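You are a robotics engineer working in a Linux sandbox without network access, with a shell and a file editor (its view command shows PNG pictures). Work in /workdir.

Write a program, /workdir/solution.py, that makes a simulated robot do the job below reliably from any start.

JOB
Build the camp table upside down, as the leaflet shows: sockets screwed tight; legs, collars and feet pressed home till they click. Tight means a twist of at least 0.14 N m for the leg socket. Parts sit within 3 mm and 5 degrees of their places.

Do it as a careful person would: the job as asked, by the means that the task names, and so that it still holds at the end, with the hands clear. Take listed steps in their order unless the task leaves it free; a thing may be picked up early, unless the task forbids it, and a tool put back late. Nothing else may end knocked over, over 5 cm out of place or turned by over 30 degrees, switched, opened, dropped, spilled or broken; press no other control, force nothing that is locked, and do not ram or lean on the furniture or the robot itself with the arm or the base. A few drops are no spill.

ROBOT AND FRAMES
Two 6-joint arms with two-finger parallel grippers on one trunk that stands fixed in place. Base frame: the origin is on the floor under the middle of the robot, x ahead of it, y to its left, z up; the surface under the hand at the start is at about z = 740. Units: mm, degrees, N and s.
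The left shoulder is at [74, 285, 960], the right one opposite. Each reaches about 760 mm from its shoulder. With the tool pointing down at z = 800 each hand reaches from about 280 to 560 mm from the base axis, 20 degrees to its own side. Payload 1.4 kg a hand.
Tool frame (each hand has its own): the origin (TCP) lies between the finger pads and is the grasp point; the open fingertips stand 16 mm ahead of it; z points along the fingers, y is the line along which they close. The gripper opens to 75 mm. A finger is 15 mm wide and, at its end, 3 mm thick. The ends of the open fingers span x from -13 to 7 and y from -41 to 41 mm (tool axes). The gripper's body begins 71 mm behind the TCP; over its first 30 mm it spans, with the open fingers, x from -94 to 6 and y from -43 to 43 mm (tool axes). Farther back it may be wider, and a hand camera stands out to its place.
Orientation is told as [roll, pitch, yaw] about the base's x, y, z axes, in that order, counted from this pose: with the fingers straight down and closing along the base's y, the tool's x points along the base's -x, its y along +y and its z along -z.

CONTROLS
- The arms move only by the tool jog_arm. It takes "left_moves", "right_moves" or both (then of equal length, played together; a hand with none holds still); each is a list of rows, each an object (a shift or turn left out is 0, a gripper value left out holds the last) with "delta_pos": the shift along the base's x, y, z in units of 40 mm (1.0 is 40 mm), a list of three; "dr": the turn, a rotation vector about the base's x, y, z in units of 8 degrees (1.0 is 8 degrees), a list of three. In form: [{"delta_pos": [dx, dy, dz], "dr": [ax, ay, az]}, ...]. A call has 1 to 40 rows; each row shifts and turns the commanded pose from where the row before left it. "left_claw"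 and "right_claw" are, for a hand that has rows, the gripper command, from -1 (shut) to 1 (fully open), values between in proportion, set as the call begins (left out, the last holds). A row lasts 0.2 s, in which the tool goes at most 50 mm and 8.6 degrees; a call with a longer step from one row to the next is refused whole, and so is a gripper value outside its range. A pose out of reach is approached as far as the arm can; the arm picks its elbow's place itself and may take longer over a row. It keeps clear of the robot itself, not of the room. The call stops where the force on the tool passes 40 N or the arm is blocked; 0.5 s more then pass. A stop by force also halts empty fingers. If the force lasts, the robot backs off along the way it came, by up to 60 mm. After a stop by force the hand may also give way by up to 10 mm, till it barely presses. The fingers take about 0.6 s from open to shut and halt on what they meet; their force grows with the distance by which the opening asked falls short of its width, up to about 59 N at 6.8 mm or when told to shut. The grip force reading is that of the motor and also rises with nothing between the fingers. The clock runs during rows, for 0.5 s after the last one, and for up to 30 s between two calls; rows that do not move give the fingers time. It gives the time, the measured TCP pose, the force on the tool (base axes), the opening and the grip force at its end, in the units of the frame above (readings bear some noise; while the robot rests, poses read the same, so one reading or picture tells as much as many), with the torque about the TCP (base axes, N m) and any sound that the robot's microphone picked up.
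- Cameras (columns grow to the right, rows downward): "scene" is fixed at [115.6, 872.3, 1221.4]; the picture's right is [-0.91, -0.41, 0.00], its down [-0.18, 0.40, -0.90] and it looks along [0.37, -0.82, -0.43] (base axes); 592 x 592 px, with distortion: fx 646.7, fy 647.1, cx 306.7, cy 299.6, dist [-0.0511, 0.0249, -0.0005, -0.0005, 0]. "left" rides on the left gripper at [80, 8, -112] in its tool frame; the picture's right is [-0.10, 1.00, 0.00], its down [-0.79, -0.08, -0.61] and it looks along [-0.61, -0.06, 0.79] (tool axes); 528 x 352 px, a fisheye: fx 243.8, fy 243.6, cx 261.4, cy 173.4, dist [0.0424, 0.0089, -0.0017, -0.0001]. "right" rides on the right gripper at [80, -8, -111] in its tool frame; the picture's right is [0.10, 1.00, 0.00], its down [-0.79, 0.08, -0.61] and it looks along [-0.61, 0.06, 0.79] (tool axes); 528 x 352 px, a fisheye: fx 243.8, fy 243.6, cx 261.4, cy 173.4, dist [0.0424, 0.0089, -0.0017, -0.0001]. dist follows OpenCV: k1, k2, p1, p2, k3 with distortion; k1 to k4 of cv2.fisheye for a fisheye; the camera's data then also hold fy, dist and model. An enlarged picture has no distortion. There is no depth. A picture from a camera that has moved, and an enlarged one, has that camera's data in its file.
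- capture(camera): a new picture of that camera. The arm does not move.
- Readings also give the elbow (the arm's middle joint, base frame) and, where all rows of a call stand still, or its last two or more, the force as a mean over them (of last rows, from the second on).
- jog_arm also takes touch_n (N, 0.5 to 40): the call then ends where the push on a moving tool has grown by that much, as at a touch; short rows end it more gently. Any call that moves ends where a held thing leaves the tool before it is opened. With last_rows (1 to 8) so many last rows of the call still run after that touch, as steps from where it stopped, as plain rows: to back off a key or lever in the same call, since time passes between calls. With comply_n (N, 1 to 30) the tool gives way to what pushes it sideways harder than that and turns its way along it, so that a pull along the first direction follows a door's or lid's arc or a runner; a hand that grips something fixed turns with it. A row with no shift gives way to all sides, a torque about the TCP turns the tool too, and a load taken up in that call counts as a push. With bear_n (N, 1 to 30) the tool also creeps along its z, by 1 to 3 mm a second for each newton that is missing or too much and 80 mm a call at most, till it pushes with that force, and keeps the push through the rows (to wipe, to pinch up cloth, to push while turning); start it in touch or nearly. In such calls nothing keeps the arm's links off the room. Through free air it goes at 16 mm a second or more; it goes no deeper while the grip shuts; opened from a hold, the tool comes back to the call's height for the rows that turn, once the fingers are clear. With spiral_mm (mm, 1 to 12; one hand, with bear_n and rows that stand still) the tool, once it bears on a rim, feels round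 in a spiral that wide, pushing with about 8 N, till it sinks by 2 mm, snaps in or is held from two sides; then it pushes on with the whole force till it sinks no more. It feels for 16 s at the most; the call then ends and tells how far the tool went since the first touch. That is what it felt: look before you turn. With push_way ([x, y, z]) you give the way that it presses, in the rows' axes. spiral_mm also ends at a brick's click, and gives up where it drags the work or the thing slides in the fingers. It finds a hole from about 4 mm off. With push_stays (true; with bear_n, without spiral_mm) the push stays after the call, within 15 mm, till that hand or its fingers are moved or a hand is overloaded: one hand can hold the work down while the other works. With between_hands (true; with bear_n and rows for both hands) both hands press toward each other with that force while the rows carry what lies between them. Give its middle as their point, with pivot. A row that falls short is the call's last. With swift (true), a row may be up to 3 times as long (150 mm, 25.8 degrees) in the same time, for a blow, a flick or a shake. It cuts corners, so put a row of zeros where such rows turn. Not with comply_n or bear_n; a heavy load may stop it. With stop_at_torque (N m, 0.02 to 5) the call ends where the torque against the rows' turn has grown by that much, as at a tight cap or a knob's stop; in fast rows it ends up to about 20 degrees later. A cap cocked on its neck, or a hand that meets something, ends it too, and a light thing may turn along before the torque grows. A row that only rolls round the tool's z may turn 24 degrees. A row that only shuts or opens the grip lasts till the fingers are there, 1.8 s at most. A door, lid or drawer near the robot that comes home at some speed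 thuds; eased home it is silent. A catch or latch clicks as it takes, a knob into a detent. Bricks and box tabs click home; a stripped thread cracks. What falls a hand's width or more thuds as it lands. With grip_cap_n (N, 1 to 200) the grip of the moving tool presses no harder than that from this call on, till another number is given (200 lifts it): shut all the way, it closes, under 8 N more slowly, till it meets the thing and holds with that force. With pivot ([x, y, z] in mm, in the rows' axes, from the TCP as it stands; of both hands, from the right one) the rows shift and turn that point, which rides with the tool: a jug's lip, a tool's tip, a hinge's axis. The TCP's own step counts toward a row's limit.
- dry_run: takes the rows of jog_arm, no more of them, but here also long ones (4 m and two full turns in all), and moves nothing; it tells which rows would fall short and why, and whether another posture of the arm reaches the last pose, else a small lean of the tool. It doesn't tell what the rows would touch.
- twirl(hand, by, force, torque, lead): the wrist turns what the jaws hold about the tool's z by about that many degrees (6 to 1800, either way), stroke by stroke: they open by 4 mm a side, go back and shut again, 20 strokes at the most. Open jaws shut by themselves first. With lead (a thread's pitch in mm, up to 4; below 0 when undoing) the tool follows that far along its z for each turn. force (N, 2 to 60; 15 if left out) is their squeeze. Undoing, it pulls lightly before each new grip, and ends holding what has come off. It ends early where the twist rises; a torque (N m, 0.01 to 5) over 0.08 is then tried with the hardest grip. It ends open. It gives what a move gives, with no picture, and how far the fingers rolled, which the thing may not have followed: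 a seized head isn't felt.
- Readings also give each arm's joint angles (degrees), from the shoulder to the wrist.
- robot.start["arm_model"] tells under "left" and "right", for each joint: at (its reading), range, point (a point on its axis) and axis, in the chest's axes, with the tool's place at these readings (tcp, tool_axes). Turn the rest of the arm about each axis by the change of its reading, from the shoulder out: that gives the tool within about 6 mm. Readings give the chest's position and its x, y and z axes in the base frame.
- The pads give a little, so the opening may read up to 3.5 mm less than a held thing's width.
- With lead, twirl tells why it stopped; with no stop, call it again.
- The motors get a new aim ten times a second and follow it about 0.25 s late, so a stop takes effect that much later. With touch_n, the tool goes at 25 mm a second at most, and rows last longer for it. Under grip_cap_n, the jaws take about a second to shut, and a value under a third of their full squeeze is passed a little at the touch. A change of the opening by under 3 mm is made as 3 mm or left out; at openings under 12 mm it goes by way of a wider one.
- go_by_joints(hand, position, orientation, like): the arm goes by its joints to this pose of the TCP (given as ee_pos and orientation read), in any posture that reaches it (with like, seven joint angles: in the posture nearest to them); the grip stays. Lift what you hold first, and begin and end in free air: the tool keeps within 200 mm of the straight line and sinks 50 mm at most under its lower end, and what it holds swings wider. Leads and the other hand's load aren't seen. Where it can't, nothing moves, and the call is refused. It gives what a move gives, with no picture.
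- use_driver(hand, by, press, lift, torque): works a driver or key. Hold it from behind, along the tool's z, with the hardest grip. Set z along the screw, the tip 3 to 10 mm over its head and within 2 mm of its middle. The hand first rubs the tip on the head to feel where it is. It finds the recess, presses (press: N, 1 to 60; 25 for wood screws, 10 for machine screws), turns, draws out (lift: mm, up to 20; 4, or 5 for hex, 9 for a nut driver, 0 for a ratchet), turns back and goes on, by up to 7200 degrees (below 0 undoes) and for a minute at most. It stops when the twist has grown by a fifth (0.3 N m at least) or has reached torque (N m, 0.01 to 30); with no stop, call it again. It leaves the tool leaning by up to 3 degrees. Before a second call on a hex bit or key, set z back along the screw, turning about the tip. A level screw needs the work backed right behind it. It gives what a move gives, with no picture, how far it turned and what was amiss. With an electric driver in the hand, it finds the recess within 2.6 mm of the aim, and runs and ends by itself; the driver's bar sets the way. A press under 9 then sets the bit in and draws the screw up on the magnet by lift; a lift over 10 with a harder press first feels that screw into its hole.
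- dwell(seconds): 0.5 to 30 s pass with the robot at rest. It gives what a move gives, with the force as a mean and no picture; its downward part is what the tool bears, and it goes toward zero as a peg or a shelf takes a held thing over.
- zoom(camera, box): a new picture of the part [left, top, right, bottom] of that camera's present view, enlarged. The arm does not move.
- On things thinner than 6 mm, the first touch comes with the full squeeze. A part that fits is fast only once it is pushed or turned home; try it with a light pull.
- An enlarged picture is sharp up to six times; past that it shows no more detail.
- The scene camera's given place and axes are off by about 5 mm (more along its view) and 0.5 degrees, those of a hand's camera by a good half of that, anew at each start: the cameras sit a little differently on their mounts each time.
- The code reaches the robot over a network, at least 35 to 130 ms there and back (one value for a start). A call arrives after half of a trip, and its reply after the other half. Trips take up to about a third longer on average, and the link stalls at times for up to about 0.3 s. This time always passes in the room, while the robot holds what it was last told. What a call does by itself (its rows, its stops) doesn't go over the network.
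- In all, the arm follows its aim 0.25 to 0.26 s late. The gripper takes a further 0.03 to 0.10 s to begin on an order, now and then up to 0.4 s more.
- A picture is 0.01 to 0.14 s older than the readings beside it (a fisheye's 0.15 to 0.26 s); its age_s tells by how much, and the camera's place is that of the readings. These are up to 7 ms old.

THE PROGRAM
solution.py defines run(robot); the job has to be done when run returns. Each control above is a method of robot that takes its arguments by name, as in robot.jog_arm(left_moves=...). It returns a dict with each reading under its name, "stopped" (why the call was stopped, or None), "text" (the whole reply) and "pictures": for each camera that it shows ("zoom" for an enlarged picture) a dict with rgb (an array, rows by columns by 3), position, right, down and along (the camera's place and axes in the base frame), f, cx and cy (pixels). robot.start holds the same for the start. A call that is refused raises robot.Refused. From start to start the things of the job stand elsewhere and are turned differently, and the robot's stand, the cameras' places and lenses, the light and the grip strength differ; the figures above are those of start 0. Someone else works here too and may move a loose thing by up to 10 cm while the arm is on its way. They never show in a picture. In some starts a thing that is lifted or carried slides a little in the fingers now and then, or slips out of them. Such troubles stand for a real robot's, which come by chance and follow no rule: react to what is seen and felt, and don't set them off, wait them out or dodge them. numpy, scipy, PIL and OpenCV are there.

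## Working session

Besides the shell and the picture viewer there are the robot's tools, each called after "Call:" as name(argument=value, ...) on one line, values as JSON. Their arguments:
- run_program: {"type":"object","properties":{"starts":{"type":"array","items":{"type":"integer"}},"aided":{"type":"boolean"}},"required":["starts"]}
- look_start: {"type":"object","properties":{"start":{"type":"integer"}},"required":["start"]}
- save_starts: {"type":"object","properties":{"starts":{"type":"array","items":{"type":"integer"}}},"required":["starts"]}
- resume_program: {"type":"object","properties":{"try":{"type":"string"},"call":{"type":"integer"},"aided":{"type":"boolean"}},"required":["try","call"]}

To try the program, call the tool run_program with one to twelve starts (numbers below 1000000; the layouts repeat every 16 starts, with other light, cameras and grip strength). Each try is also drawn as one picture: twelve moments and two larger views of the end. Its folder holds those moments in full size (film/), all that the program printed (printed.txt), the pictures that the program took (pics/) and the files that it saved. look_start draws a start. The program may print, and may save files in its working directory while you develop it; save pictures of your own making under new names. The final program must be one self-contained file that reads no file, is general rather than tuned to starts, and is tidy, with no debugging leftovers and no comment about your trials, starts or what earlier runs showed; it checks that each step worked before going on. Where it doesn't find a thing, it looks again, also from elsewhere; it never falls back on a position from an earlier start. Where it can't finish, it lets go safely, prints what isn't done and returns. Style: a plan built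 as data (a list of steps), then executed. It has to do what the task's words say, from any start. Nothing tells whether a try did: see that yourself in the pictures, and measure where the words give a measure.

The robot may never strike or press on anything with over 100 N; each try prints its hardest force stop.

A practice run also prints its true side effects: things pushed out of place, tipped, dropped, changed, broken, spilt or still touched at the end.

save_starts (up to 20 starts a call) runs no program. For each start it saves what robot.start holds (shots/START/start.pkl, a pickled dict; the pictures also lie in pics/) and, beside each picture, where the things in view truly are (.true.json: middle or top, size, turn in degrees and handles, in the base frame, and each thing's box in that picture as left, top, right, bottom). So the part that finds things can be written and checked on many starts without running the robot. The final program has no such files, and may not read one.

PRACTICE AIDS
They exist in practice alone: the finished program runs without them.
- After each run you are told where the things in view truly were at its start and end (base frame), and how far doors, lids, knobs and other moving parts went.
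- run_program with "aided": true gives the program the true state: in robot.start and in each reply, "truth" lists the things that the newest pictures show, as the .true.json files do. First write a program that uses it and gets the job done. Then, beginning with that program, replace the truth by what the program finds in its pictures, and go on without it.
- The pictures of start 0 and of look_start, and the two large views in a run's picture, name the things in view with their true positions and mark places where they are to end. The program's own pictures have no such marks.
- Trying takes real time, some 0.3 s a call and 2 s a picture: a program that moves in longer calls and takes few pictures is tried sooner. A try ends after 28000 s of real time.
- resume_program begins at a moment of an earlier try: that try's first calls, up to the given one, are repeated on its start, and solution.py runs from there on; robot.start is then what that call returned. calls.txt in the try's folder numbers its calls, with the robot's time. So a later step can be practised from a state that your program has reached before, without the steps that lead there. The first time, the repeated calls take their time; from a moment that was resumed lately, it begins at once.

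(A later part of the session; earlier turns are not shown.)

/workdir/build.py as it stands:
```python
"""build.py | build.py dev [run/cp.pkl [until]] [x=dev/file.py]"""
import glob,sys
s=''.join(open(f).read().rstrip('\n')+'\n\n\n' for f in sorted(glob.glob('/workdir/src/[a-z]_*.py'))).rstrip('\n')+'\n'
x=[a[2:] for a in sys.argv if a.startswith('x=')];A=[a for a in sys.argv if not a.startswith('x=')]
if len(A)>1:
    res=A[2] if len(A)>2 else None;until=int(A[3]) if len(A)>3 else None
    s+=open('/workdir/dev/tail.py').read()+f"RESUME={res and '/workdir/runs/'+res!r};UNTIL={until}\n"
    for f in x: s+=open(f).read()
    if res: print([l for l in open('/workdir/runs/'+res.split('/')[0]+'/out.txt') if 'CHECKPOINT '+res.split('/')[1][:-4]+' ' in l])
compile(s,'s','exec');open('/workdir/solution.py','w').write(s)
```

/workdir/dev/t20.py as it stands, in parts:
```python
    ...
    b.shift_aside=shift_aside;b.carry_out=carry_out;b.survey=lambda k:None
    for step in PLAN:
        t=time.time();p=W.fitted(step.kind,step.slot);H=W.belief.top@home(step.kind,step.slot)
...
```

```bash
cd /workdir; sed -i 's/^    for step in PLAN:/    b.fetch_early(PLAN)\n    for step in PLAN:/' dev/t20.py; (OMP_NUM_THREADS=1 timeout 560 python dev/t20.py 12 0 1 2 3 4 5 6 > /tmp/t12.txt 2>&1 &) ; OMP_NUM_THREADS=1 timeout 560 python dev/t20.py 14 7 8 9 10 11 13 15 > /tmp/t14.txt 2>&1; sleep 15; grep -h -E "start|FAIL|slow|aside|Error|Setback" /tmp/t12.txt /tmp/t14.txt | grep -v "can be found" | cut -c1-150
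```

```text
start 12 (535, -50)
    aside socket [ 585. -493.  754.] r pt80 ga80 w30 > [418, -264, 767] t96;
    aside leg [ 650. -319.  831.] r pt50 ga50 w16 > [620, -180, 775] t0;
    aside leg [ 650. -376.  831.] r pt60 ga60 w16 > [620, 80, 775] t0;
    aside socket [ 721. -338.  754.] r pt106 ga90 w40 > [418, -264, 767] t96;
    aside collar [ 476. -241.  757.] r pt0 ga0 w22 > [418, -271, 751] t0;
start 0 (435, 50)
    aside socket [ 369. -227.  765.] r pt90 ga90 w30 > [370, -216, 767] t96;
    aside socket [ 516. -404.  754.] r pt120 ga120 w30 > [370, -216, 767] t96;
start 1 (435, 100)
    aside socket [ 246. -258.  753.] r pt70 ga70 w30 > [449, -31, 773] t96;
    aside socket [ 311. -354.  754.] r pt90 ga90 w30 > [449, -31, 773] t96;
start 2 (535, 0)
    aside socket [ 390. -278.  765.] r pt50 ga50 w24 > [418, -325, 751] t0;
    aside collar [ 557. -239.  757.] r pt50 ga50 w22 > [405, 221, 751] t0;
    aside foot [ 553. -193.  762.] r pt50 ga50 w23 > [418, 234, 751] t0;
start 3 (485, 0)
    aside socket [ 351. -336.  765.] r pt100 ga100 w30 > [395, -261, 767] t96;
    aside foot [ 515. -212.  762.] r pt50 ga50 w23 > [368, 234, 751] t0;
start 4 (535, 100)
    aside socket [ 354. -143.  754.] r pt100 ga100 w30 > [432, -239, 767] t96;
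    aside socket [ 491. -355.  754.] r pt100 ga100 w30 > [432, -148, 767] t96;
    aside collar [ 526. -228.  757.] r pt30 ga30 w22 > [418, -121, 751] t0;
start 5 (435, 200)
    aside socket [282. 217. 765.] l pt60 ga60 w24 > [357, -73, 751] t0;
    aside leg [ 550. -126.  831.] r pt60 ga60 w16 > [520, 70, 775] t0;
    aside socket [ 631. -115.  754.] r pt90 ga90 w40 > [442, -73, 767] t96;
start 6 (485, 50)
    aside socket [ 301. -132.  754.] r pt90 ga90 w30 > [407, -230, 767] t96;
    aside socket [ 407. -210.  765.] l pt50 ga50 w24 > [485, 115, 757] t0;
    aside socket [ 540. -240.  765.] r pt90 ga90 w40 > [427, -210, 767] t96;
    aside collar [ 309. -235.  746.] r pt0 ga0 w22 > [381, -197, 751] t0;
start 14 (385, 50)
    aside collar [218.   9. 751.] r pt71 ga70 w22 > [417, -236, 762] t90;
    aside socket [ 447. -181.  765.] r pt120 ga120 w30 > [399, -16, 773] t96;
    aside socket [ 305. -396.  754.] r pt100 ga100 w30 > [399, -16, 773] t96;
    aside socket [ 203. -374.  754.] r pt90 ga90 w40 > [399, -16, 773] t96;
    aside collar [ 411. -236.  762.] r pt90 ga90 w22 > [424, -217, 762] t90;
start 7 (535, -50)
    aside socket [ 356. -310.  754.] r pt90 ga90 w30 > [431, -264, 767] t96;
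    aside socket [ 565. -507.  754.] r pt90 ga90 w40 > [451, -284, 767] t96;
    aside collar [ 492. -247.  757.] r pt50 ga50 w22 > [405, 171, 751] t0;
    aside foot [ 542. -251.  762.] r pt50 ga50 w23 > [418, 184, 751] t0;
start 8 (485, 50)
    aside socket [ 286. -136.  753.] l pt70 ga70 w30 > [499, -16, 773] t96;
    aside foot [ 515. -162.  762.] r pt50 ga50 w23 > [368, 284, 751] t0;
start 9 (385, 100)
    aside socket [ 351. -356.  754.] r pt90 ga90 w30 > [398, -166, 767] t96;
    aside socket [ 201. -325.  754.] r pt90 ga90 w40 > [399, -3, 773] t96;
start 10 (485, 50)
    aside socket [ 431. -419.  754.] r pt100 ga100 w30 > [368, -164, 767] t96;
    aside foot [ 542. -144.  762.] r pt50 ga50 w23 > [368, 284, 751] t0;
start 11 (435, 0)
    aside socket [ 298. -294.  765.] r pt100 ga100 w30 > [449, -14, 773] t96;
    aside leg [ 550. -326.  831.] r pt30 ga30 w12 > [520, -130, 775] t0;
    aside socket [ 615. -301.  754.] r pt70 ga70 w30 > [455, -260, 767] t96;
start 13 (385, 0)
    aside socket [ 462. -431.  761.] r pt100 ga100 w30 > [399, -14, 773] t96;
    aside socket [ 238. -444.  754.] r pt90 ga90 w40 > [399, 14, 773] t96;
start 15 (435, 50)
    aside socket [ 302. -171.  765.] r pt90 ga90 w30 > [449, -16, 773] t96;
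```

```bash
cd /workdir; python build.py; python dev/lint.py | cut -c1-160; python build.py dev; rm -rf runs/00* runs/01* runs/02[0-6]*
```

```text
unused ['run']
no attr set()
unused methods ['screw', 'thread']
lines 2412 long [132, 131, 134, 139, 137, 133]
```

Call:
run_program(starts=[44,45,46,47,48,49,50,51,52,53,54,55])

```text
start 44: the program ran to its end; ended at 926 s after 274 calls; force stops 0; side effects: none; picture: runs/030_start44/film.png
truly, at the start (base frame, mm): long brace middle [535.0, 335.0, 763.0], turned 0.0 degrees; short brace middle [535.0, 219.0, 763.0], turned 0.0 degrees; long brace middle [535.0, 277.0, 763.0], turned 0.0 degrees; short brace middle [535.0, 161.0, 763.0], turned 0.0 degrees; leg socket middle [721.0, -338.0, 754.0], turned 21.0 degrees; table leg middle [650.0, -262.0, 831.0], turned -90.0 degrees; lock collar middle [476.0, -241.0, 757.0], turned 168.0 degrees; rubber foot middle [564.0, -250.0, 762.0], turned 127.0 degrees; leg socket middle [585.0, -493.0, 754.0], turned -167.0 degrees; table leg middle [650.0, -319.0, 831.0], turned -90.0 degrees; lock collar middle [390.0, -202.0, 757.0], turned -46.0 degrees; rubber foot middle [359.0, -105.0, 751.0], turned -65.0 degrees; leg socket middle [513.0, -325.0, 765.0], turned -158.0 degrees; table leg middle [650.0, -376.0, 831.0], turned -90.0 degrees; lock collar middle [521.0, -371.0, 757.0], turned 156.0 degrees; rubber foot middle [565.0, -376.0, 762.0], turned -90.0 degrees
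truly, at the end (base frame, mm): long brace middle [535.0, 335.0, 763.0], turned 0.0 degrees; short brace middle [535.0, 219.0, 763.0], turned 0.0 degrees; long brace middle [535.0, 277.0, 763.0], turned 0.0 degrees; short brace middle [535.0, 161.0, 763.0], turned 0.0 degrees; leg socket middle [721.0, -338.0, 754.0], turned 21.0 degrees; table leg middle [650.0, -262.0, 831.0], turned -90.0 degrees; lock collar middle [476.0, -241.0, 757.0], turned 168.0 degrees; rubber foot middle [564.0, -250.0, 762.0], turned 127.0 degrees; leg socket middle [585.0, -493.0, 754.0], turned -167.0 degrees; table leg middle [650.0, -319.0, 831.0], turned -90.0 degrees; lock collar middle [390.0, -202.0, 757.0], turned -46.0 degrees; rubber foot middle [359.0, -105.0, 751.0], turned -65.0 degrees; leg socket middle [513.0, -325.0, 765.0], turned -158.0 degrees; table leg middle [650.0, -376.0, 831.0], turned -90.0 degrees; lock collar middle [521.0, -371.0, 757.0], turned 156.0 degrees; rubber foot middle [565.0, -376.0, 762.0], turned -90.0 degrees

start 45: the program ran to its end; ended at 2237 s after 1299 calls; force stops 0; side effects: none; picture: runs/030_start45/film.png
truly, at the start (base frame, mm): long brace middle [385.0, 385.0, 763.0], turned 0.0 degrees; short brace middle [385.0, 269.0, 763.0], turned 0.0 degrees; long brace middle [385.0, 327.0, 763.0], turned 0.0 degrees; short brace middle [385.0, 211.0, 763.0], turned 0.0 degrees; leg socket middle [462.0, -431.0, 761.0], turned -86.0 degrees; table leg middle [500.0, -212.0, 831.0], turned -90.0 degrees; lock collar middle [328.0, -209.0, 757.0], turned 15.0 degrees; rubber foot middle [460.0, -196.0, 762.0], turned 59.0 degrees; leg socket middle [238.0, -444.0, 754.0], turned -111.0 degrees; table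 leg middle [500.0, -269.0, 831.0], turned -90.0 degrees; lock collar middle [615.0, -370.0, 746.0], turned -60.0 degrees; rubber foot middle [269.0, -375.0, 762.0], turned -147.0 degrees; leg socket middle [339.0, -437.0, 759.0], turned -45.0 degrees; table leg middle [500.0, -326.0, 831.0], turned -90.0 degrees; lock collar middle [340.0, -326.0, 757.0], turned -90.0 degrees; rubber foot middle [381.0, -336.0, 762.0], turned 31.0 degrees
truly, at the end (base frame, mm): long brace middle [320.0, 25.0, 865.0], turned -101.0 degrees; short brace middle [429.0, 136.0, 875.0], turned -11.0 degrees; long brace middle [487.0, -8.0, 865.0], turned -101.0 degrees; short brace middle [378.0, -119.0, 875.0], turned -11.0 degrees; leg socket middle [461.0, -136.0, 777.0], turned -154.0 degrees; table leg middle [513.0, 119.0, 855.0], turned -102.0 degrees; lock collar middle [513.0, 119.0, 887.0], turned 44.0 degrees; rubber foot middle [513.0, 119.0, 931.0], turned 88.0 degrees; leg socket middle [295.0, -102.0, 777.0], turned 78.0 degrees; table leg middle [461.0, -136.0, 855.0], turned -72.0 degrees; lock collar middle [295.0, -102.0, 887.0], turned -3.0 degrees; rubber foot middle [346.0, 153.0, 931.0], turned -17.0 degrees; leg socket middle [346.0, 153.0, 777.0], turned -87.0 degrees; table leg middle [346.0, 153.0, 855.0], turned -31.0 degrees; lock collar middle [346.0, 153.0, 887.0], turned 6.0 degrees; rubber foot middle [461.0, -136.0, 931.0], turned 68.0 degrees

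start 46: the program ran to its end; ended at 1795 s after 924 calls; force stops 0; side effects: none; picture: runs/030_start46/film.png
truly, at the start (base frame, mm): long brace middle [385.0, 435.0, 763.0], turned 0.0 degrees; short brace middle [385.0, 319.0, 763.0], turned 0.0 degrees; long brace middle [385.0, 377.0, 763.0], turned 0.0 degrees; short brace middle [385.0, 261.0, 763.0], turned 0.0 degrees; leg socket middle [203.0, -374.0, 754.0], turned 159.0 degrees; table leg middle [500.0, -162.0, 831.0], turned -90.0 degrees; lock collar middle [318.0, -152.0, 757.0], turned 95.0 degrees; rubber foot middle [373.0, -148.0, 762.0], turned 90.0 degrees; leg socket middle [305.0, -396.0, 754.0], turned -99.0 degrees; table leg middle [500.0, -219.0, 831.0], turned -90.0 degrees; lock collar middle [218.0, 9.0, 751.0], turned -59.0 degrees; rubber foot middle [349.0, -211.0, 762.0], turned -178.0 degrees; leg socket middle [447.0, -181.0, 765.0], turned 46.0 degrees; table leg middle [500.0, -276.0, 831.0], turned -90.0 degrees; lock collar middle [454.0, -283.0, 757.0], turned 49.0 degrees; rubber foot middle [444.0, -330.0, 762.0], turned 98.0 degrees
truly, at the end (base frame, mm): long brace middle [385.0, 435.0, 763.0], turned 0.0 degrees; short brace middle [385.0, 319.0, 763.0], turned 0.0 degrees; long brace middle [326.0, 292.0, 759.0], turned -6.0 degrees; short brace middle [385.0, 261.0, 763.0], turned 0.0 degrees; leg socket middle [280.0, -32.0, 777.0], turned -45.0 degrees; table leg middle [509.0, 178.0, 855.0], turned -94.0 degrees; lock collar middle [318.0, -152.0, 757.0], turned 95.0 degrees; rubber foot middle [373.0, -148.0, 762.0], turned 90.0 degrees; leg socket middle [344.0, 220.0, 777.0], turned -63.0 degrees; table leg middle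 [445.0, -74.0, 855.0], turned -75.0 degrees; lock collar middle [217.0, 9.0, 751.0], turned -61.0 degrees; rubber foot middle [349.0, -211.0, 762.0], turned -178.0 degrees; leg socket middle [509.0, 178.0, 777.0], turned -136.0 degrees; table leg middle [344.0, 220.0, 855.0], turned -14.0 degrees; lock collar middle [454.0, -283.0, 757.0], turned 49.0 degrees; rubber foot middle [444.0, -330.0, 762.0], turned 98.0 degrees

start 47: the program ran to its end; ended at 2124 s after 1298 calls; force stops 0; side effects: none; picture: runs/030_start47/film.png
truly, at the start (base frame, mm): long brace middle [435.0, 435.0, 763.0], turned 0.0 degrees; short brace middle [435.0, 319.0, 763.0], turned 0.0 degrees; long brace middle [435.0, 377.0, 763.0], turned 0.0 degrees; short brace middle [435.0, 261.0, 763.0], turned 0.0 degrees; leg socket middle [512.0, -441.0, 754.0], turned -89.0 degrees; table leg middle [550.0, -162.0, 831.0], turned -90.0 degrees; lock collar middle [390.0, -162.0, 757.0], turned -90.0 degrees; rubber foot middle [483.0, -154.0, 762.0], turned -60.0 degrees; leg socket middle [302.0, -171.0, 765.0], turned 109.0 degrees; table leg middle [550.0, -219.0, 831.0], turned -90.0 degrees; lock collar middle [278.0, -401.0, 746.0], turned 144.0 degrees; rubber foot middle [379.0, -341.0, 762.0], turned 78.0 degrees; leg socket middle [294.0, -239.0, 765.0], turned -29.0 degrees; table leg middle [550.0, -276.0, 831.0], turned -90.0 degrees; lock collar middle [484.0, -288.0, 757.0], turned 38.0 degrees; rubber foot middle [434.0, -266.0, 762.0], turned -131.0 degrees
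truly, at the end (base frame, mm): long brace middle [336.0, 80.0, 865.0], turned -102.0 degrees; short brace middle [445.0, 190.0, 875.0], turned -12.0 degrees; long brace middle [501.0, 45.0, 865.0], turned -102.0 degrees; short brace middle [392.0, -65.0, 875.0], turned -12.0 degrees; leg socket middle [362.0, 208.0, 777.0], turned -110.0 degrees; table leg middle [528.0, 173.0, 855.0], turned -102.0 degrees; lock collar middle [528.0, 173.0, 887.0], turned -74.0 degrees; rubber foot middle [528.0, 173.0, 931.0], turned -53.0 degrees; leg socket middle [528.0, 173.0, 777.0], turned -138.0 degrees; table leg middle [475.0, -82.0, 855.0], turned -72.0 degrees; lock collar middle [309.0, -47.0, 887.0], turned -127.0 degrees; rubber foot middle [362.0, 208.0, 931.0], turned 138.0 degrees; leg socket middle [475.0, -82.0, 777.0], turned -150.0 degrees; table leg middle [362.0, 208.0, 855.0], turned -22.0 degrees; lock collar middle [475.0, -82.0, 887.0], turned 67.0 degrees; rubber foot middle [475.0, -82.0, 931.0], turned -108.0 degrees

start 48: the program ran to its end; ended at 928 s after 273 calls; force stops 0; side effects: none; picture: runs/030_start48/film.png
truly, at the start (base frame, mm): long brace middle [435.0, 435.0, 763.0], turned 0.0 degrees; short brace middle [435.0, 319.0, 763.0], turned 0.0 degrees; long brace middle [435.0, 377.0, 763.0], turned 0.0 degrees; short brace middle [435.0, 261.0, 763.0], turned 0.0 degrees; leg socket middle [369.0, -227.0, 765.0], turned 128.0 degrees; table leg middle [550.0, -162.0, 831.0], turned -90.0 degrees; lock collar middle [374.0, -164.0, 757.0], turned 56.0 degrees; rubber foot middle [465.0, -162.0, 762.0], turned -90.0 degrees; leg socket middle [516.0, -404.0, 754.0], turned 124.0 degrees; table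 leg middle [550.0, -219.0, 831.0], turned -90.0 degrees; lock collar middle [440.0, -224.0, 757.0], turned 167.0 degrees; rubber foot middle [570.0, -423.0, 751.0], turned -133.0 degrees; leg socket middle [628.0, -298.0, 754.0], turned -20.0 degrees; table leg middle [550.0, -276.0, 831.0], turned -90.0 degrees; lock collar middle [443.0, -318.0, 757.0], turned 43.0 degrees; rubber foot middle [512.0, -288.0, 762.0], turned -141.0 degrees
truly, at the end (base frame, mm): long brace middle [435.0, 435.0, 763.0], turned 0.0 degrees; short brace middle [435.0, 319.0, 763.0], turned 0.0 degrees; long brace middle [435.0, 377.0, 763.0], turned 0.0 degrees; short brace middle [435.0, 261.0, 763.0], turned 0.0 degrees; leg socket middle [369.0, -227.0, 765.0], turned 128.0 degrees; table leg middle [550.0, -162.0, 831.0], turned -90.0 degrees; lock collar middle [374.0, -164.0, 757.0], turned 56.0 degrees; rubber foot middle [465.0, -162.0, 762.0], turned -90.0 degrees; leg socket middle [516.0, -404.0, 754.0], turned 124.0 degrees; table leg middle [550.0, -219.0, 831.0], turned -90.0 degrees; lock collar middle [440.0, -224.0, 757.0], turned 167.0 degrees; rubber foot middle [570.0, -423.0, 751.0], turned -133.0 degrees; leg socket middle [628.0, -298.0, 754.0], turned -20.0 degrees; table leg middle [550.0, -276.0, 831.0], turned -90.0 degrees; lock collar middle [443.0, -318.0, 757.0], turned 43.0 degrees; rubber foot middle [512.0, -288.0, 762.0], turned -141.0 degrees

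start 49: the program ran to its end; ended at 2342 s after 1386 calls; force stops 0; side effects: none; picture: runs/030_start49/film.png
truly, at the start (base frame, mm): long brace middle [435.0, 485.0, 763.0], turned 0.0 degrees; short brace middle [435.0, 369.0, 763.0], turned 0.0 degrees; long brace middle [435.0, 427.0, 763.0], turned 0.0 degrees; short brace middle [435.0, 311.0, 763.0], turned 0.0 degrees; leg socket middle [311.0, -354.0, 754.0], turned 169.0 degrees; table leg middle [550.0, -112.0, 831.0], turned -90.0 degrees; lock collar middle [362.0, -114.0, 757.0], turned -143.0 degrees; rubber foot middle [465.0, -112.0, 762.0], turned -90.0 degrees; leg socket middle [246.0, -258.0, 753.0], turned 123.0 degrees; table leg middle [550.0, -169.0, 831.0], turned -90.0 degrees; lock collar middle [637.0, -226.0, 746.0], turned 177.0 degrees; rubber foot middle [573.0, -367.0, 751.0], turned 14.0 degrees; leg socket middle [451.0, -376.0, 754.0], turned -65.0 degrees; table leg middle [550.0, -226.0, 831.0], turned -90.0 degrees; lock collar middle [390.0, -226.0, 757.0], turned -90.0 degrees; rubber foot middle [445.0, -246.0, 762.0], turned 105.0 degrees
truly, at the end (base frame, mm): long brace middle [330.0, 127.0, 865.0], turned -109.0 degrees; short brace middle [452.0, 224.0, 875.0], turned -19.0 degrees; long brace middle [490.0, 72.0, 865.0], turned 71.0 degrees; short brace middle [368.0, -24.0, 875.0], turned -19.0 degrees; leg socket middle [288.0, 4.0, 777.0], turned 12.0 degrees; table leg middle [532.0, 196.0, 855.0], turned -88.0 degrees; lock collar middle [532.0, 196.0, 887.0], turned -120.0 degrees; rubber foot middle [532.0, 196.0, 931.0], turned -58.0 degrees; leg socket middle [532.0, 196.0, 777.0], turned -110.0 degrees; table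 leg middle [449.0, -50.0, 855.0], turned -69.0 degrees; lock collar middle [288.0, 4.0, 887.0], turned -159.0 degrees; rubber foot middle [449.0, -50.0, 931.0], turned 54.0 degrees; leg socket middle [371.0, 250.0, 777.0], turned -138.0 degrees; table leg middle [371.0, 250.0, 855.0], turned -109.0 degrees; lock collar middle [449.0, -50.0, 887.0], turned -79.0 degrees; rubber foot middle [288.0, 4.0, 931.0], turned 145.0 degrees

start 50: the program ran to its end; ended at 1629 s after 657 calls; force stops 0; side effects: none; picture: runs/030_start50/film.png
truly, at the start (base frame, mm): long brace middle [535.0, 385.0, 763.0], turned 0.0 degrees; short brace middle [535.0, 269.0, 763.0], turned 0.0 degrees; long brace middle [535.0, 327.0, 763.0], turned 0.0 degrees; short brace middle [535.0, 211.0, 763.0], turned 0.0 degrees; leg socket middle [364.0, -110.0, 760.0], turned -161.0 degrees; table leg middle [650.0, -212.0, 831.0], turned -90.0 degrees; lock collar middle [461.0, -212.0, 757.0], turned -91.0 degrees; rubber foot middle [553.0, -193.0, 762.0], turned 21.0 degrees; leg socket middle [390.0, -278.0, 765.0], turned -87.0 degrees; table leg middle [650.0, -269.0, 831.0], turned -90.0 degrees; lock collar middle [557.0, -239.0, 757.0], turned 25.0 degrees; rubber foot middle [744.0, -292.0, 751.0], turned 104.0 degrees; leg socket middle [419.0, -440.0, 754.0], turned -66.0 degrees; table leg middle [650.0, -326.0, 831.0], turned -90.0 degrees; lock collar middle [603.0, -373.0, 757.0], turned -164.0 degrees; rubber foot middle [530.0, -316.0, 762.0], turned 169.0 degrees
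truly, at the end (base frame, mm): long brace middle [535.0, 385.0, 763.0], turned 0.0 degrees; short brace middle [535.0, 269.0, 763.0], turned 0.0 degrees; long brace middle [535.0, 327.0, 763.0], turned 0.0 degrees; short brace middle [535.0, 211.0, 763.0], turned 0.0 degrees; leg socket middle [597.0, 106.0, 777.0], turned -118.0 degrees; table leg middle [650.0, -212.0, 831.0], turned -90.0 degrees; lock collar middle [461.0, -212.0, 757.0], turned -91.0 degrees; rubber foot middle [553.0, -193.0, 762.0], turned 21.0 degrees; leg socket middle [575.0, -153.0, 777.0], turned -161.0 degrees; table leg middle [650.0, -269.0, 831.0], turned -90.0 degrees; lock collar middle [557.0, -239.0, 757.0], turned 25.0 degrees; rubber foot middle [744.0, -292.0, 751.0], turned 104.0 degrees; leg socket middle [406.0, -138.0, 777.0], turned -99.0 degrees; table leg middle [650.0, -326.0, 831.0], turned -90.0 degrees; lock collar middle [603.0, -373.0, 757.0], turned -164.0 degrees; rubber foot middle [530.0, -316.0, 762.0], turned 169.0 degrees

start 51: the program ran to its end; ended at 2654 s after 1546 calls; force stops 0; side effects: none; picture: runs/030_start51/film.png
truly, at the start (base frame, mm): long brace middle [485.0, 385.0, 763.0], turned 0.0 degrees; short brace middle [485.0, 269.0, 763.0], turned 0.0 degrees; long brace middle [485.0, 327.0, 763.0], turned 0.0 degrees; short brace middle [485.0, 211.0, 763.0], turned 0.0 degrees; leg socket middle [351.0, -336.0, 765.0], turned -103.0 degrees; table leg middle [600.0, -212.0, 831.0], turned -90.0 degrees; lock collar middle [440.0, -212.0, 757.0], turned -90.0 degrees; rubber foot middle [515.0, -212.0, 762.0], turned -90.0 degrees; leg socket middle [554.0, -454.0, 754.0], turned -88.0 degrees;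 table leg middle [600.0, -269.0, 831.0], turned -90.0 degrees; lock collar middle [299.0, -128.0, 746.0], turned 40.0 degrees; rubber foot middle [391.0, -387.0, 762.0], turned 21.0 degrees; leg socket middle [299.0, -444.0, 754.0], turned -172.0 degrees; table leg middle [600.0, -326.0, 831.0], turned -90.0 degrees; lock collar middle [440.0, -326.0, 757.0], turned -90.0 degrees; rubber foot middle [543.0, -338.0, 762.0], turned -97.0 degrees
truly, at the end (base frame, mm): long brace middle [384.0, 33.0, 865.0], turned -101.0 degrees; short brace middle [493.0, 145.0, 875.0], turned -11.0 degrees; long brace middle [551.0, 0.0, 865.0], turned -101.0 degrees; short brace middle [442.0, -111.0, 875.0], turned -11.0 degrees; leg socket middle [525.0, -127.0, 777.0], turned -149.0 degrees; table leg middle [576.0, 127.0, 855.0], turned -120.0 degrees; lock collar middle [576.0, 127.0, 887.0], turned -108.0 degrees; rubber foot middle [576.0, 127.0, 931.0], turned -51.0 degrees; leg socket middle [409.0, 161.0, 777.0], turned 32.0 degrees; table leg middle [525.0, -127.0, 855.0], turned -70.0 degrees; lock collar middle [409.0, 161.0, 887.0], turned 83.0 degrees; rubber foot middle [358.0, -94.0, 931.0], turned 70.0 degrees; leg socket middle [358.0, -94.0, 777.0], turned -139.0 degrees; table leg middle [409.0, 161.0, 855.0], turned -30.0 degrees; lock collar middle [525.0, -127.0, 887.0], turned -70.0 degrees; rubber foot middle [525.0, -127.0, 931.0], turned -80.0 degrees

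start 52: the program ran to its end; ended at 1726 s after 716 calls; force stops 0; side effects: none; picture: runs/030_start52/film.png
truly, at the start (base frame, mm): long brace middle [535.0, 485.0, 763.0], turned 0.0 degrees; short brace middle [535.0, 369.0, 763.0], turned 0.0 degrees; long brace middle [535.0, 427.0, 763.0], turned 0.0 degrees; short brace middle [535.0, 311.0, 763.0], turned 0.0 degrees; leg socket middle [354.0, -143.0, 754.0], turned -86.0 degrees; table leg middle [650.0, -112.0, 831.0], turned -90.0 degrees; lock collar middle [468.0, -89.0, 757.0], turned -134.0 degrees; rubber foot middle [565.0, -112.0, 762.0], turned -90.0 degrees; leg socket middle [491.0, -355.0, 754.0], turned 163.0 degrees; table leg middle [650.0, -169.0, 831.0], turned -90.0 degrees; lock collar middle [539.0, -190.0, 757.0], turned -96.0 degrees; rubber foot middle [419.0, -293.0, 762.0], turned -172.0 degrees; leg socket middle [696.0, -374.0, 754.0], turned -107.0 degrees; table leg middle [650.0, -226.0, 831.0], turned -90.0 degrees; lock collar middle [526.0, -228.0, 757.0], turned 9.0 degrees; rubber foot middle [565.0, -226.0, 762.0], turned -90.0 degrees
truly, at the end (base frame, mm): long brace middle [535.0, 485.0, 763.0], turned 0.0 degrees; short brace middle [535.0, 369.0, 763.0], turned 0.0 degrees; long brace middle [535.0, 427.0, 763.0], turned 0.0 degrees; short brace middle [535.0, 311.0, 763.0], turned 0.0 degrees; leg socket middle [581.0, -54.0, 777.0], turned -161.0 degrees; table leg middle [650.0, -112.0, 831.0], turned -90.0 degrees; lock collar middle [468.0, -89.0, 757.0], turned -134.0 degrees; rubber foot middle [565.0, -112.0, 762.0], turned -90.0 degrees; leg socket middle [420.0, 0.0, 777.0], turned 122.0 degrees; table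 leg middle [650.0, -169.0, 831.0], turned -90.0 degrees; lock collar middle [539.0, -190.0, 757.0], turned -96.0 degrees; rubber foot middle [419.0, -293.0, 762.0], turned -172.0 degrees; leg socket middle [502.0, 247.0, 777.0], turned 20.0 degrees; table leg middle [650.0, -226.0, 831.0], turned -90.0 degrees; lock collar middle [526.0, -228.0, 757.0], turned 9.0 degrees; rubber foot middle [565.0, -226.0, 762.0], turned -90.0 degrees

start 53: the program ran to its end; ended at 2452 s after 1337 calls; force stops 0; side effects: ct collar on the floor; picture: runs/030_start53/film.png
truly, at the start (base frame, mm): long brace middle [435.0, 585.0, 763.0], turned 0.0 degrees; short brace middle [435.0, 469.0, 763.0], turned 0.0 degrees; long brace middle [435.0, 527.0, 763.0], turned 0.0 degrees; short brace middle [435.0, 411.0, 763.0], turned 0.0 degrees; leg socket middle [282.0, 217.0, 765.0], turned 103.0 degrees; table leg middle [550.0, -12.0, 831.0], turned -90.0 degrees; lock collar middle [390.0, -12.0, 757.0], turned -90.0 degrees; rubber foot middle [484.0, -15.0, 762.0], turned 33.0 degrees; leg socket middle [476.0, -275.0, 754.0], turned -92.0 degrees; table leg middle [550.0, -69.0, 831.0], turned -90.0 degrees; lock collar middle [290.0, 145.0, 757.0], turned -35.0 degrees; rubber foot middle [381.0, -206.0, 762.0], turned -41.0 degrees; leg socket middle [631.0, -115.0, 754.0], turned 8.0 degrees; table leg middle [550.0, -126.0, 831.0], turned -90.0 degrees; lock collar middle [513.0, -123.0, 757.0], turned 151.0 degrees; rubber foot middle [411.0, -141.0, 762.0], turned 29.0 degrees
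truly, at the end (base frame, mm): long brace middle [314.0, 254.0, 865.0], turned 58.0 degrees; short brace middle [455.0, 319.0, 875.0], turned -32.0 degrees; long brace middle [458.0, 164.0, 865.0], turned -122.0 degrees; short brace middle [317.0, 99.0, 875.0], turned -32.0 degrees; leg socket middle [527.0, 273.0, 777.0], turned -154.0 degrees; table leg middle [527.0, 273.0, 855.0], turned -62.0 degrees; lock collar middle [527.0, 273.0, 887.0], turned -115.0 degrees; rubber foot middle [484.0, -15.0, 762.0], turned 33.0 degrees; leg socket middle [245.0, 145.0, 777.0], turned -137.0 degrees; table leg middle [388.0, 54.0, 855.0], turned -62.0 degrees; rubber foot middle [381.0, -206.0, 762.0], turned -41.0 degrees; leg socket middle [384.0, 364.0, 777.0], turned 71.0 degrees; table leg middle [384.0, 364.0, 855.0], turned -78.0 degrees; lock collar middle [388.0, 54.0, 887.0], turned -153.0 degrees; rubber foot middle [411.0, -141.0, 762.0], turned 29.0 degrees; leg socket middle [388.0, 54.0, 777.0], turned 31.0 degrees

start 54: the program ran to its end; ended at 2298 s after 1336 calls; force stops 0; side effects: none; picture: runs/030_start54/film.png
truly, at the start (base frame, mm): long brace middle [485.0, 435.0, 763.0], turned 0.0 degrees; short brace middle [485.0, 319.0, 763.0], turned 0.0 degrees; long brace middle [485.0, 377.0, 763.0], turned 0.0 degrees; short brace middle [485.0, 261.0, 763.0], turned 0.0 degrees; leg socket middle [482.0, -231.0, 765.0], turned 0.0 degrees; table leg middle [600.0, -162.0, 831.0], turned -90.0 degrees; lock collar middle [440.0, -148.0, 757.0], turned -150.0 degrees; rubber foot middle [486.0, -138.0, 762.0], turned 106.0 degrees; leg socket middle [540.0, -240.0, 765.0], turned -3.0 degrees; table leg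 middle [600.0, -219.0, 831.0], turned -90.0 degrees; lock collar middle [309.0, -235.0, 746.0], turned 7.0 degrees; rubber foot middle [307.0, 5.0, 751.0], turned -64.0 degrees; leg socket middle [301.0, -132.0, 754.0], turned 113.0 degrees; table leg middle [600.0, -276.0, 831.0], turned -90.0 degrees; lock collar middle [440.0, -276.0, 757.0], turned -90.0 degrees; rubber foot middle [513.0, -330.0, 762.0], turned 145.0 degrees
truly, at the end (base frame, mm): long brace middle [383.0, 80.0, 865.0], turned -104.0 degrees; short brace middle [496.0, 187.0, 875.0], turned -14.0 degrees; long brace middle [548.0, 41.0, 865.0], turned -104.0 degrees; short brace middle [435.0, -66.0, 875.0], turned -14.0 degrees; leg socket middle [353.0, -46.0, 777.0], turned 176.0 degrees; table leg middle [579.0, 167.0, 855.0], turned -12.0 degrees; lock collar middle [579.0, 167.0, 887.0], turned -163.0 degrees; rubber foot middle [518.0, -85.0, 931.0], turned 106.0 degrees; leg socket middle [518.0, -85.0, 777.0], turned 158.0 degrees; table leg middle [518.0, -85.0, 855.0], turned -74.0 degrees; lock collar middle [414.0, 207.0, 887.0], turned 51.0 degrees; rubber foot middle [414.0, 207.0, 931.0], turned -17.0 degrees; leg socket middle [579.0, 167.0, 777.0], turned 107.0 degrees; table leg middle [414.0, 207.0, 855.0], turned -23.0 degrees; lock collar middle [518.0, -85.0, 887.0], turned -77.0 degrees; rubber foot middle [353.0, -46.0, 931.0], turned -169.0 degrees

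start 55: the program ran to its end; ended at 2553 s after 1516 calls; force stops 0; side effects: none; picture: runs/030_start55/film.png
truly, at the start (base frame, mm): long brace middle [535.0, 335.0, 763.0], turned 0.0 degrees; short brace middle [535.0, 219.0, 763.0], turned 0.0 degrees; long brace middle [535.0, 277.0, 763.0], turned 0.0 degrees; short brace middle [535.0, 161.0, 763.0], turned 0.0 degrees; leg socket middle [565.0, -507.0, 754.0], turned 122.0 degrees; table leg middle [650.0, -262.0, 831.0], turned -90.0 degrees; lock collar middle [492.0, -247.0, 757.0], turned 143.0 degrees; rubber foot middle [542.0, -251.0, 762.0], turned -130.0 degrees; leg socket middle [341.0, -123.0, 760.0], turned -165.0 degrees; table leg middle [650.0, -319.0, 831.0], turned -90.0 degrees; lock collar middle [378.0, -238.0, 757.0], turned -111.0 degrees; rubber foot middle [617.0, -314.0, 762.0], turned 3.0 degrees; leg socket middle [356.0, -310.0, 754.0], turned 74.0 degrees; table leg middle [650.0, -376.0, 831.0], turned -90.0 degrees; lock collar middle [486.0, -398.0, 757.0], turned -3.0 degrees; rubber foot middle [565.0, -376.0, 762.0], turned -90.0 degrees
truly, at the end (base frame, mm): long brace middle [569.0, -67.0, 865.0], turned -96.0 degrees; short brace middle [498.0, 71.0, 875.0], turned -6.0 degrees; long brace middle [400.0, -49.0, 865.0], turned -96.0 degrees; short brace middle [470.0, -187.0, 875.0], turned -6.0 degrees; leg socket middle [414.0, 81.0, 777.0], turned 136.0 degrees; table leg middle [583.0, 62.0, 855.0], turned -56.0 degrees; lock collar middle [583.0, 62.0, 887.0], turned 166.0 degrees; rubber foot middle [583.0, 62.0, 931.0], turned -104.0 degrees; leg socket middle [583.0, 62.0, 777.0], turned -139.0 degrees; table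 leg middle [555.0, -196.0, 855.0], turned -76.0 degrees; lock collar middle [555.0, -196.0, 887.0], turned -141.0 degrees; rubber foot middle [414.0, 81.0, 931.0], turned 52.0 degrees; leg socket middle [386.0, -178.0, 777.0], turned -65.0 degrees; table leg middle [414.0, 81.0, 855.0], turned -34.0 degrees; lock collar middle [414.0, 81.0, 887.0], turned 65.0 degrees; rubber foot middle [386.0, -178.0, 931.0], turned -56.0 degrees
```

```bash
cd /workdir; for s in 44 45 46 47 48 49 50 51 52 53 54 55; do echo "== $s $(tail -2 runs/030_start$s/out.txt | cut -c1-130 | tr '\n' '|') $(stat -c %y runs/030_start$s/out.txt | cut -c12-16)"; grep -E "SETBACK|CRASH|CAPPED" runs/030_start$s/out.txt | sed 's/  */ /g' | cut -c1-120 | head -14; done
```

```text
== 44 [274 919] CAPPED|[274 919] END pics 235 cpu 805| 20:12
[274 919] CAPPED
== 45 The table is built.|[1299 2237] END pics 322 cpu 441| 20:47
== 46 [924 1794] CAPPED|[924 1794] END pics 261 cpu 863| 20:45
[83 207] SETBACK no collar can be reached
[83 207] SETBACK no collar can be reached
[83 207] SETBACK no collar can be reached
[83 207] SETBACK no collar can be reached
[831 1580] SETBACK the long brace didn't go on
[878 1671] SETBACK something is in the left hand's way
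[880 1674] SETBACK the long brace can't be put there as it is held
[882 1676] SETBACK the long brace can't be put there as it is held
[884 1678] SETBACK the long brace can't be put there as it is held
[886 1680] SETBACK the long brace can't be put there as it is held
[901 1704] SETBACK the long brace needs another grip where it lies now
[915 1722] SETBACK a long brace isn't where it should be
[924 1794] CAPPED
== 47 The table is built.|[1298 2124] END pics 292 cpu 405| 20:42
== 48 [273 885] CAPPED|[273 885] END pics 236 cpu 803| 20:13
[273 885] CAPPED
== 49 The table is built.|[1386 2342] END pics 339 cpu 488| 20:51
[1258 2158] SETBACK the foot didn't go on
== 50 [657 1628] CAPPED|[657 1628] END pics 297 cpu 801| 20:34
[657 1628] CAPPED
== 51 The table is built.|[1546 2654] END pics 380 cpu 550| 20:58
[873 1648] SETBACK the long brace didn't go on
[958 1787] SETBACK the long brace didn't go on
== 52 [716 1726] CAPPED|[716 1726] END pics 298 cpu 804| 20:38
[236 713] SETBACK a pose is out of the left arm's reach
[716 1726] CAPPED
== 53 Not done: collar at corner 2, foot at corner 1, foot at corner 0, foot at corner 3, foot at corner 2|[1337 2452] END pics 382 cpu 623| 20:55
[286 691] SETBACK the left fingers didn't close on the part as they should
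[1335 2438] SETBACK no collar can be reached
[1335 2438] SETBACK no collar can be reached
[1335 2438] SETBACK no collar can be reached
[1335 2438] SETBACK no collar can be reached
== 54 The table is built.|[1336 2298] END pics 308 cpu 393| 20:45
[1152 1991] SETBACK a foot isn't where it should be
== 55 The table is built.|[1516 2553] END pics 347 cpu 690| 20:58
[829 1492] SETBACK the left arm was stopped: stopped in row 5 (left hand): the held thing left the tool; the commanded p
[841 1508] SETBACK a long brace isn't where it should be
[939 1745] SETBACK the long brace is stuck on the legs
[954 1779] SETBACK a pose is out of the right arm's reach
[1286 2238] SETBACK the foot didn't click
[1375 2338] SETBACK the foot didn't go on
```

```bash
cd /workdir; for s in 44 45 46 47 48 49 50 51 52 53 54 55; do echo "$s $(grep -m1 CHECKPOINT runs/030_start$s/out.txt) ident $(grep -c identify runs/030_start$s/out.txt) $(grep -E 'CHECKPOINT' runs/030_start$s/out.txt | awk '{printf "%s ",$NF}')"; done; W=150 dev/o 030_start48 0 140 all | grep -v "^.*\. " | cut -c1-170 | head -90
```

```text
44  ident 193 
45 [88 217] CHECKPOINT cp00 pics 71 cpu 173 ident 45 173 197 215 236 261 270 280 289 296 316 341 352 364 380 389 397 406 414 425 433 
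46 [83 207] CHECKPOINT cp00 pics 66 cpu 329 ident 88 329 354 382 426 444 453 461 471 480 535 569 
47 [81 190] CHECKPOINT cp00 pics 64 cpu 153 ident 39 153 165 178 196 222 229 240 255 263 279 301 315 331 341 351 359 369 377 390 397 
48  ident 195 
49 [89 202] CHECKPOINT cp00 pics 73 cpu 163 ident 48 163 187 205 241 288 298 309 322 332 351 364 378 390 401 410 421 430 448 464 471 479 
50 [231 684] CHECKPOINT cp00 pics 189 cpu 616 ident 171 616 637 655 674 
51 [107 251] CHECKPOINT cp00 pics 90 cpu 217 ident 65 217 237 255 274 301 316 325 335 345 376 420 433 442 460 472 480 490 500 508 526 535 542 
52 [194 619] CHECKPOINT cp00 pics 158 cpu 526 ident 148 526 543 565 590 615 
53 [117 348] CHECKPOINT cp00 pics 93 cpu 284 ident 64 284 300 329 418 463 492 500 511 520 526 557 571 581 595 603 610 619 620 621 622 
54 [58 130] CHECKPOINT cp00 pics 46 cpu 99 ident 29 99 117 134 150 169 186 197 211 221 236 249 262 281 291 299 308 317 350 361 372 379 
55 [77 179] CHECKPOINT cp00 pics 60 cpu 135 ident 72 135 151 169 190 232 241 254 266 274 524 534 557 569 573 587 600 608 617 623 632 639 654 661 669 683 
[0 0] get_bearings
[22 37] obs r True tool/top moved [ 0.2 -0.5 0.2 1.9 -2.9 0.8] top [ 0.6 437.1 53.2] board [ 0.6 437.4 54.2 750.9]
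[30 48] survey {'socket': 4, 'leg': 4, 'long brace': 2, 'short brace': 2, 'collar': 4, 'foot': 4}
[32 51] inspect right view None
[33 51] identify [ 246.1 -132.3 755.5] ['socket', 'foot'] -> foot [ 227.3 -115.4 751.5] tilt 85 q0.44
[34 51] identify [ 616.8 -301.7 755.5] ['socket', 'foot'] -> foot [ 642.5 -304.3 751.5] tilt 85 q0.86
[35 51] identify [ 377.9 -220.6 755.5] ['socket', 'foot'] -> socket [ 373.9 -223.9 765.7] tilt 96 q0.95
[39 51] identify [246.3 -80.2 755.5] ['socket', 'foot'] -> foot [232.1 -86.8 751.5] tilt 85 q0.36
[42 51] identify [ 645.3 -225.2 755.5] ['socket', 'foot'] -> foot [ 642.1 -209.9 751.5] tilt 86 q0.69
[45 51] identify [ 503.4 -107.5 755.5] ['socket', 'foot'] -> socket [ 514.9 -103.1 771.6] tilt 96 q0.31
[47 106] inspect right view None
[51 106] identify [ 511.2 -288.3 755.5] ['socket', 'foot'] -> foot [ 514.6 -283.8 762.9] tilt 0 q0.85
[52 106] identify [ 341.1 -388.2 755.5] ['socket', 'foot'] -> socket [ 338.1 -374.1 761.4] tilt 70 q0.82
[53 106] identify [ 443.2 -218.2 755.5] ['collar'] -> collar [ 442.5 -219.9 757.5] tilt 0 q0.63
[54 106] identify [ 392.3 -332.5 755.5] ['socket', 'foot'] -> foot [ 391.9 -330.1 762.9] tilt 180 q0.55
[55 106] identify [ 443.8 -315.3 755.5] ['socket', 'foot'] -> foot [ 445.1 -314.7 762.9] tilt 180 q0.53
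[56 106] identify [ 446.8 -313.3 755.5] ['collar'] -> collar [ 445.7 -313.7 757.5] tilt 0 q0.58
[57 106] identify [ 439.2 -367.5 755.5] ['socket', 'foot'] -> foot [ 479.9 -338.6 765.3] tilt 17 q0.66
[59 106] identify [ 396.3 -549.7 755.5] ['socket', 'foot'] -> foot [ 404.2 -555.3 751.5] tilt 85 q0.26
[61 106] identify [ 389.2 -463.8 755.5] ['socket', 'foot'] -> socket [ 420.2 -464.1 754.6] tilt 96 q0.00
[62 106] identify [ 473.1 -370.5 755.5] ['socket', 'foot'] -> foot [ 512.8 -406.9 751.5] tilt 86 q0.53
[63 106] identify [ 420.9 -549.5 755.5] ['socket', 'foot'] -> foot [ 453.2 -552.5 751.5] tilt 86 q0.25
[64 106] identify [ 329.8 -446.3 755.5] ['socket', 'foot'] -> foot [ 329.9 -415.5 751.5] tilt 85 q0.11
[64 106] = [[0.58 [ 445.7 -313.7 757.5] [ 353.8 -380.5 972.8]] [0.35 [ 392.6 -328.8 757.6] [ 353.8 -380.5 972.8]] [0.00 [ 420.2 -464.1 754.6] [ 353.8 
[66 150] inspect right view None
[67 150] identify [ 357.9 -215.5 755.4] ['socket', 'foot'] -> foot [ 358.2 -228.3 762.4] tilt 85 q0.75
[68 150] identify [325.3 -69.8 755.4] ['socket', 'foot'] -> socket [331.7 -92.7 782.2] tilt 40 q0.45
[71 150] identify [323.3 -30.4 755.4] ['socket', 'foot'] -> socket [329.3 -67.3 771.4] tilt 96 q0.19
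[71 150] = [[0.45 [331.7 -92.7 782.2] [ 260.2 -100.5 971.4]] [0.19 [329.3 -67.3 771.4] [ 260.2 -100.5 971.4]]]
[73 179] inspect right view None
[74 179] identify [ 623.9 -282.6 755.4] ['socket', 'foot'] -> foot [ 636.1 -282.8 751.4] tilt 86 q0.75
[75 179] identify [ 512.1 -289.1 755.4] ['socket', 'foot'] -> foot [ 515.3 -283.5 762.9] tilt 1 q0.81
[76 179] identify [ 549.6 -353.4 755.4] ['socket', 'foot'] -> foot [ 568.9 -349.5 762.4] tilt 85 q0.57
[77 179] identify [ 547.1 -293.5 755.4] ['socket', 'foot'] -> foot [ 551.5 -276.4 762.4] tilt 85 q0.71
[78 179] identify [ 542.9 -424.4 755.4] ['socket', 'foot'] -> foot [ 574.1 -418.4 751.9] tilt 1 q0.99
[79 179] identify [ 529.4 -367.1 755.4] ['socket', 'foot'] -> foot [ 518.6 -394.3 751.4] tilt 85 q0.67
[80 179] identify [ 550.6 -236.4 755.4] ['socket', 'foot'] -> foot [ 550.6 -217.5 762.4] tilt 85 q0.55
[81 179] identify [ 582.8 -362.4 755.4] ['socket', 'foot'] -> foot [ 569.9 -349.4 762.4] tilt 85 q0.55
[81 179] = []
[83 205] inspect right view None
[84 205] identify [ 628.7 -277.8 755.5] ['socket', 'foot'] -> foot [ 636.7 -285.6 751.5] tilt 86 q0.90
[86 205] identify [ 585.2 -343.1 755.5] ['socket', 'foot'] -> foot [ 574.8 -339.2 762.5] tilt 85 q0.49
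[86 205] = []
[88 216] inspect right view None
[90 216] identify [ 444.4 -315.7 755.5] ['collar'] -> collar [ 447.5 -315.5 757.5] tilt 0 q0.80
[91 216] identify [ 322.4 -367.4 755.5] ['socket', 'foot'] -> foot [ 337.8 -392.9 751.5] tilt 85 q0.49
[93 216] identify [ 392.1 -255.4 755.5] ['socket', 'foot'] -> foot [ 359.9 -232.3 762.4] tilt 85 q0.82
[94 216] identify [ 335.8 -551.4 755.5] ['socket', 'foot'] -> foot [ 315.9 -546.3 751.5] tilt 85 q0.22
[99 241] identify [ 617.7 -296.6 755.6] ['socket', 'foot'] -> socket [ 630.8 -295.9 754.7] tilt 96 q0.82
[101 241] identify [ 427.9 -361.1 755.6] ['socket', 'foot'] -> foot [ 424.7 -349.8 762.6] tilt 85 q0.40
[102 241] identify [ 248.7 -320.9 755.6] ['socket', 'foot'] -> foot [ 237.2 -301.8 751.6] tilt 85 q0.52
[106 241] identify [ 549.8 -357.8 755.6] ['socket', 'foot'] -> foot [ 550.9 -332.5 762.6] tilt 85 q0.63
[107 241] identify [ 623.4 -548.3 755.6] ['socket', 'foot'] -> foot [ 626.2 -578.6 751.6] tilt 85 q0.35
[108 241] identify [ 389.3 -325.2 755.6] ['collar'] -> collar [ 393.7 -331.9 757.6] tilt 0 q0.81
[109 241] identify [ 529.8 -365.6 755.6] ['socket', 'foot'] -> socket [ 520.2 -402.2 754.7] tilt 97 q0.90
[110 241] identify [ 708.8 -347.9 755.6] ['socket', 'foot'] -> foot [ 727.9 -358.8 751.9] tilt 0 q0.11
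[110 241] = [[0.81 [ 393.7 -331.9 757.6] [ 508.4 -289.1 982.4]]]
[115 282] identify [ 423.6 -361.5 755.6] ['socket', 'foot'] -> foot [ 415.5 -349.4 762.5] tilt 85 q0.46
[117 282] identify [ 516.9 -293.5 755.6] ['socket', 'foot'] -> foot [ 515.4 -285.6 762.9] tilt 0 q0.75
[119 282] identify [ 549.2 -356.4 755.6] ['socket', 'foot'] -> foot [ 554.2 -348.5 762.5] tilt 86 q0.57
[120 282] identify [ 622.2 -548.5 755.6] ['socket', 'foot'] -> foot [ 611.9 -546.1 751.5] tilt 85 q0.33
[122 282] identify [ 709.2 -347.9 755.6] ['socket', 'foot'] -> foot [ 727.9 -359.3 751.9] tilt 0 q0.11
[122 282] = []
[124 324] inspect right view [ 642.1 -209.9 751.5]
[129 324] = []
[132 343] identify [ 512.5 -290.7 755.9] ['socket', 'foot'] -> foot [ 516.4 -285.9 763.3] tilt 0 q0.88
[133 343] identify [ 637.5 -278.6 755.9] ['socket', 'foot'] -> socket [ 632.1 -295.3 755.1] tilt 97 q0.73
[136 343] identify [ 551.2 -351.4 755.9] ['socket', 'foot'] -> foot [ 554.9 -334.5 763.3] tilt 180 q0.64
[137 343] identify [ 248.6 -535.6 755.9] ['socket', 'foot'] -> foot [ 262.8 -551.5 751.9] tilt 85 q0.39
[138 343] identify [ 249.8 -549.7 755.9] ['socket', 'foot'] -> foot [ 260.8 -583.7 751.9] tilt 85 q0.43
[139 343] identify [ 248.4 -501.7 755.9] ['socket', 'foot'] -> foot [ 232.3 -540.8 752.4] tilt 180 q0.35
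[140 343] identify [ 247.5 -443.6 755.9] ['socket', 'foot'] -> foot [ 236.6 -417.8 751.9] tilt 85 q0.67
```

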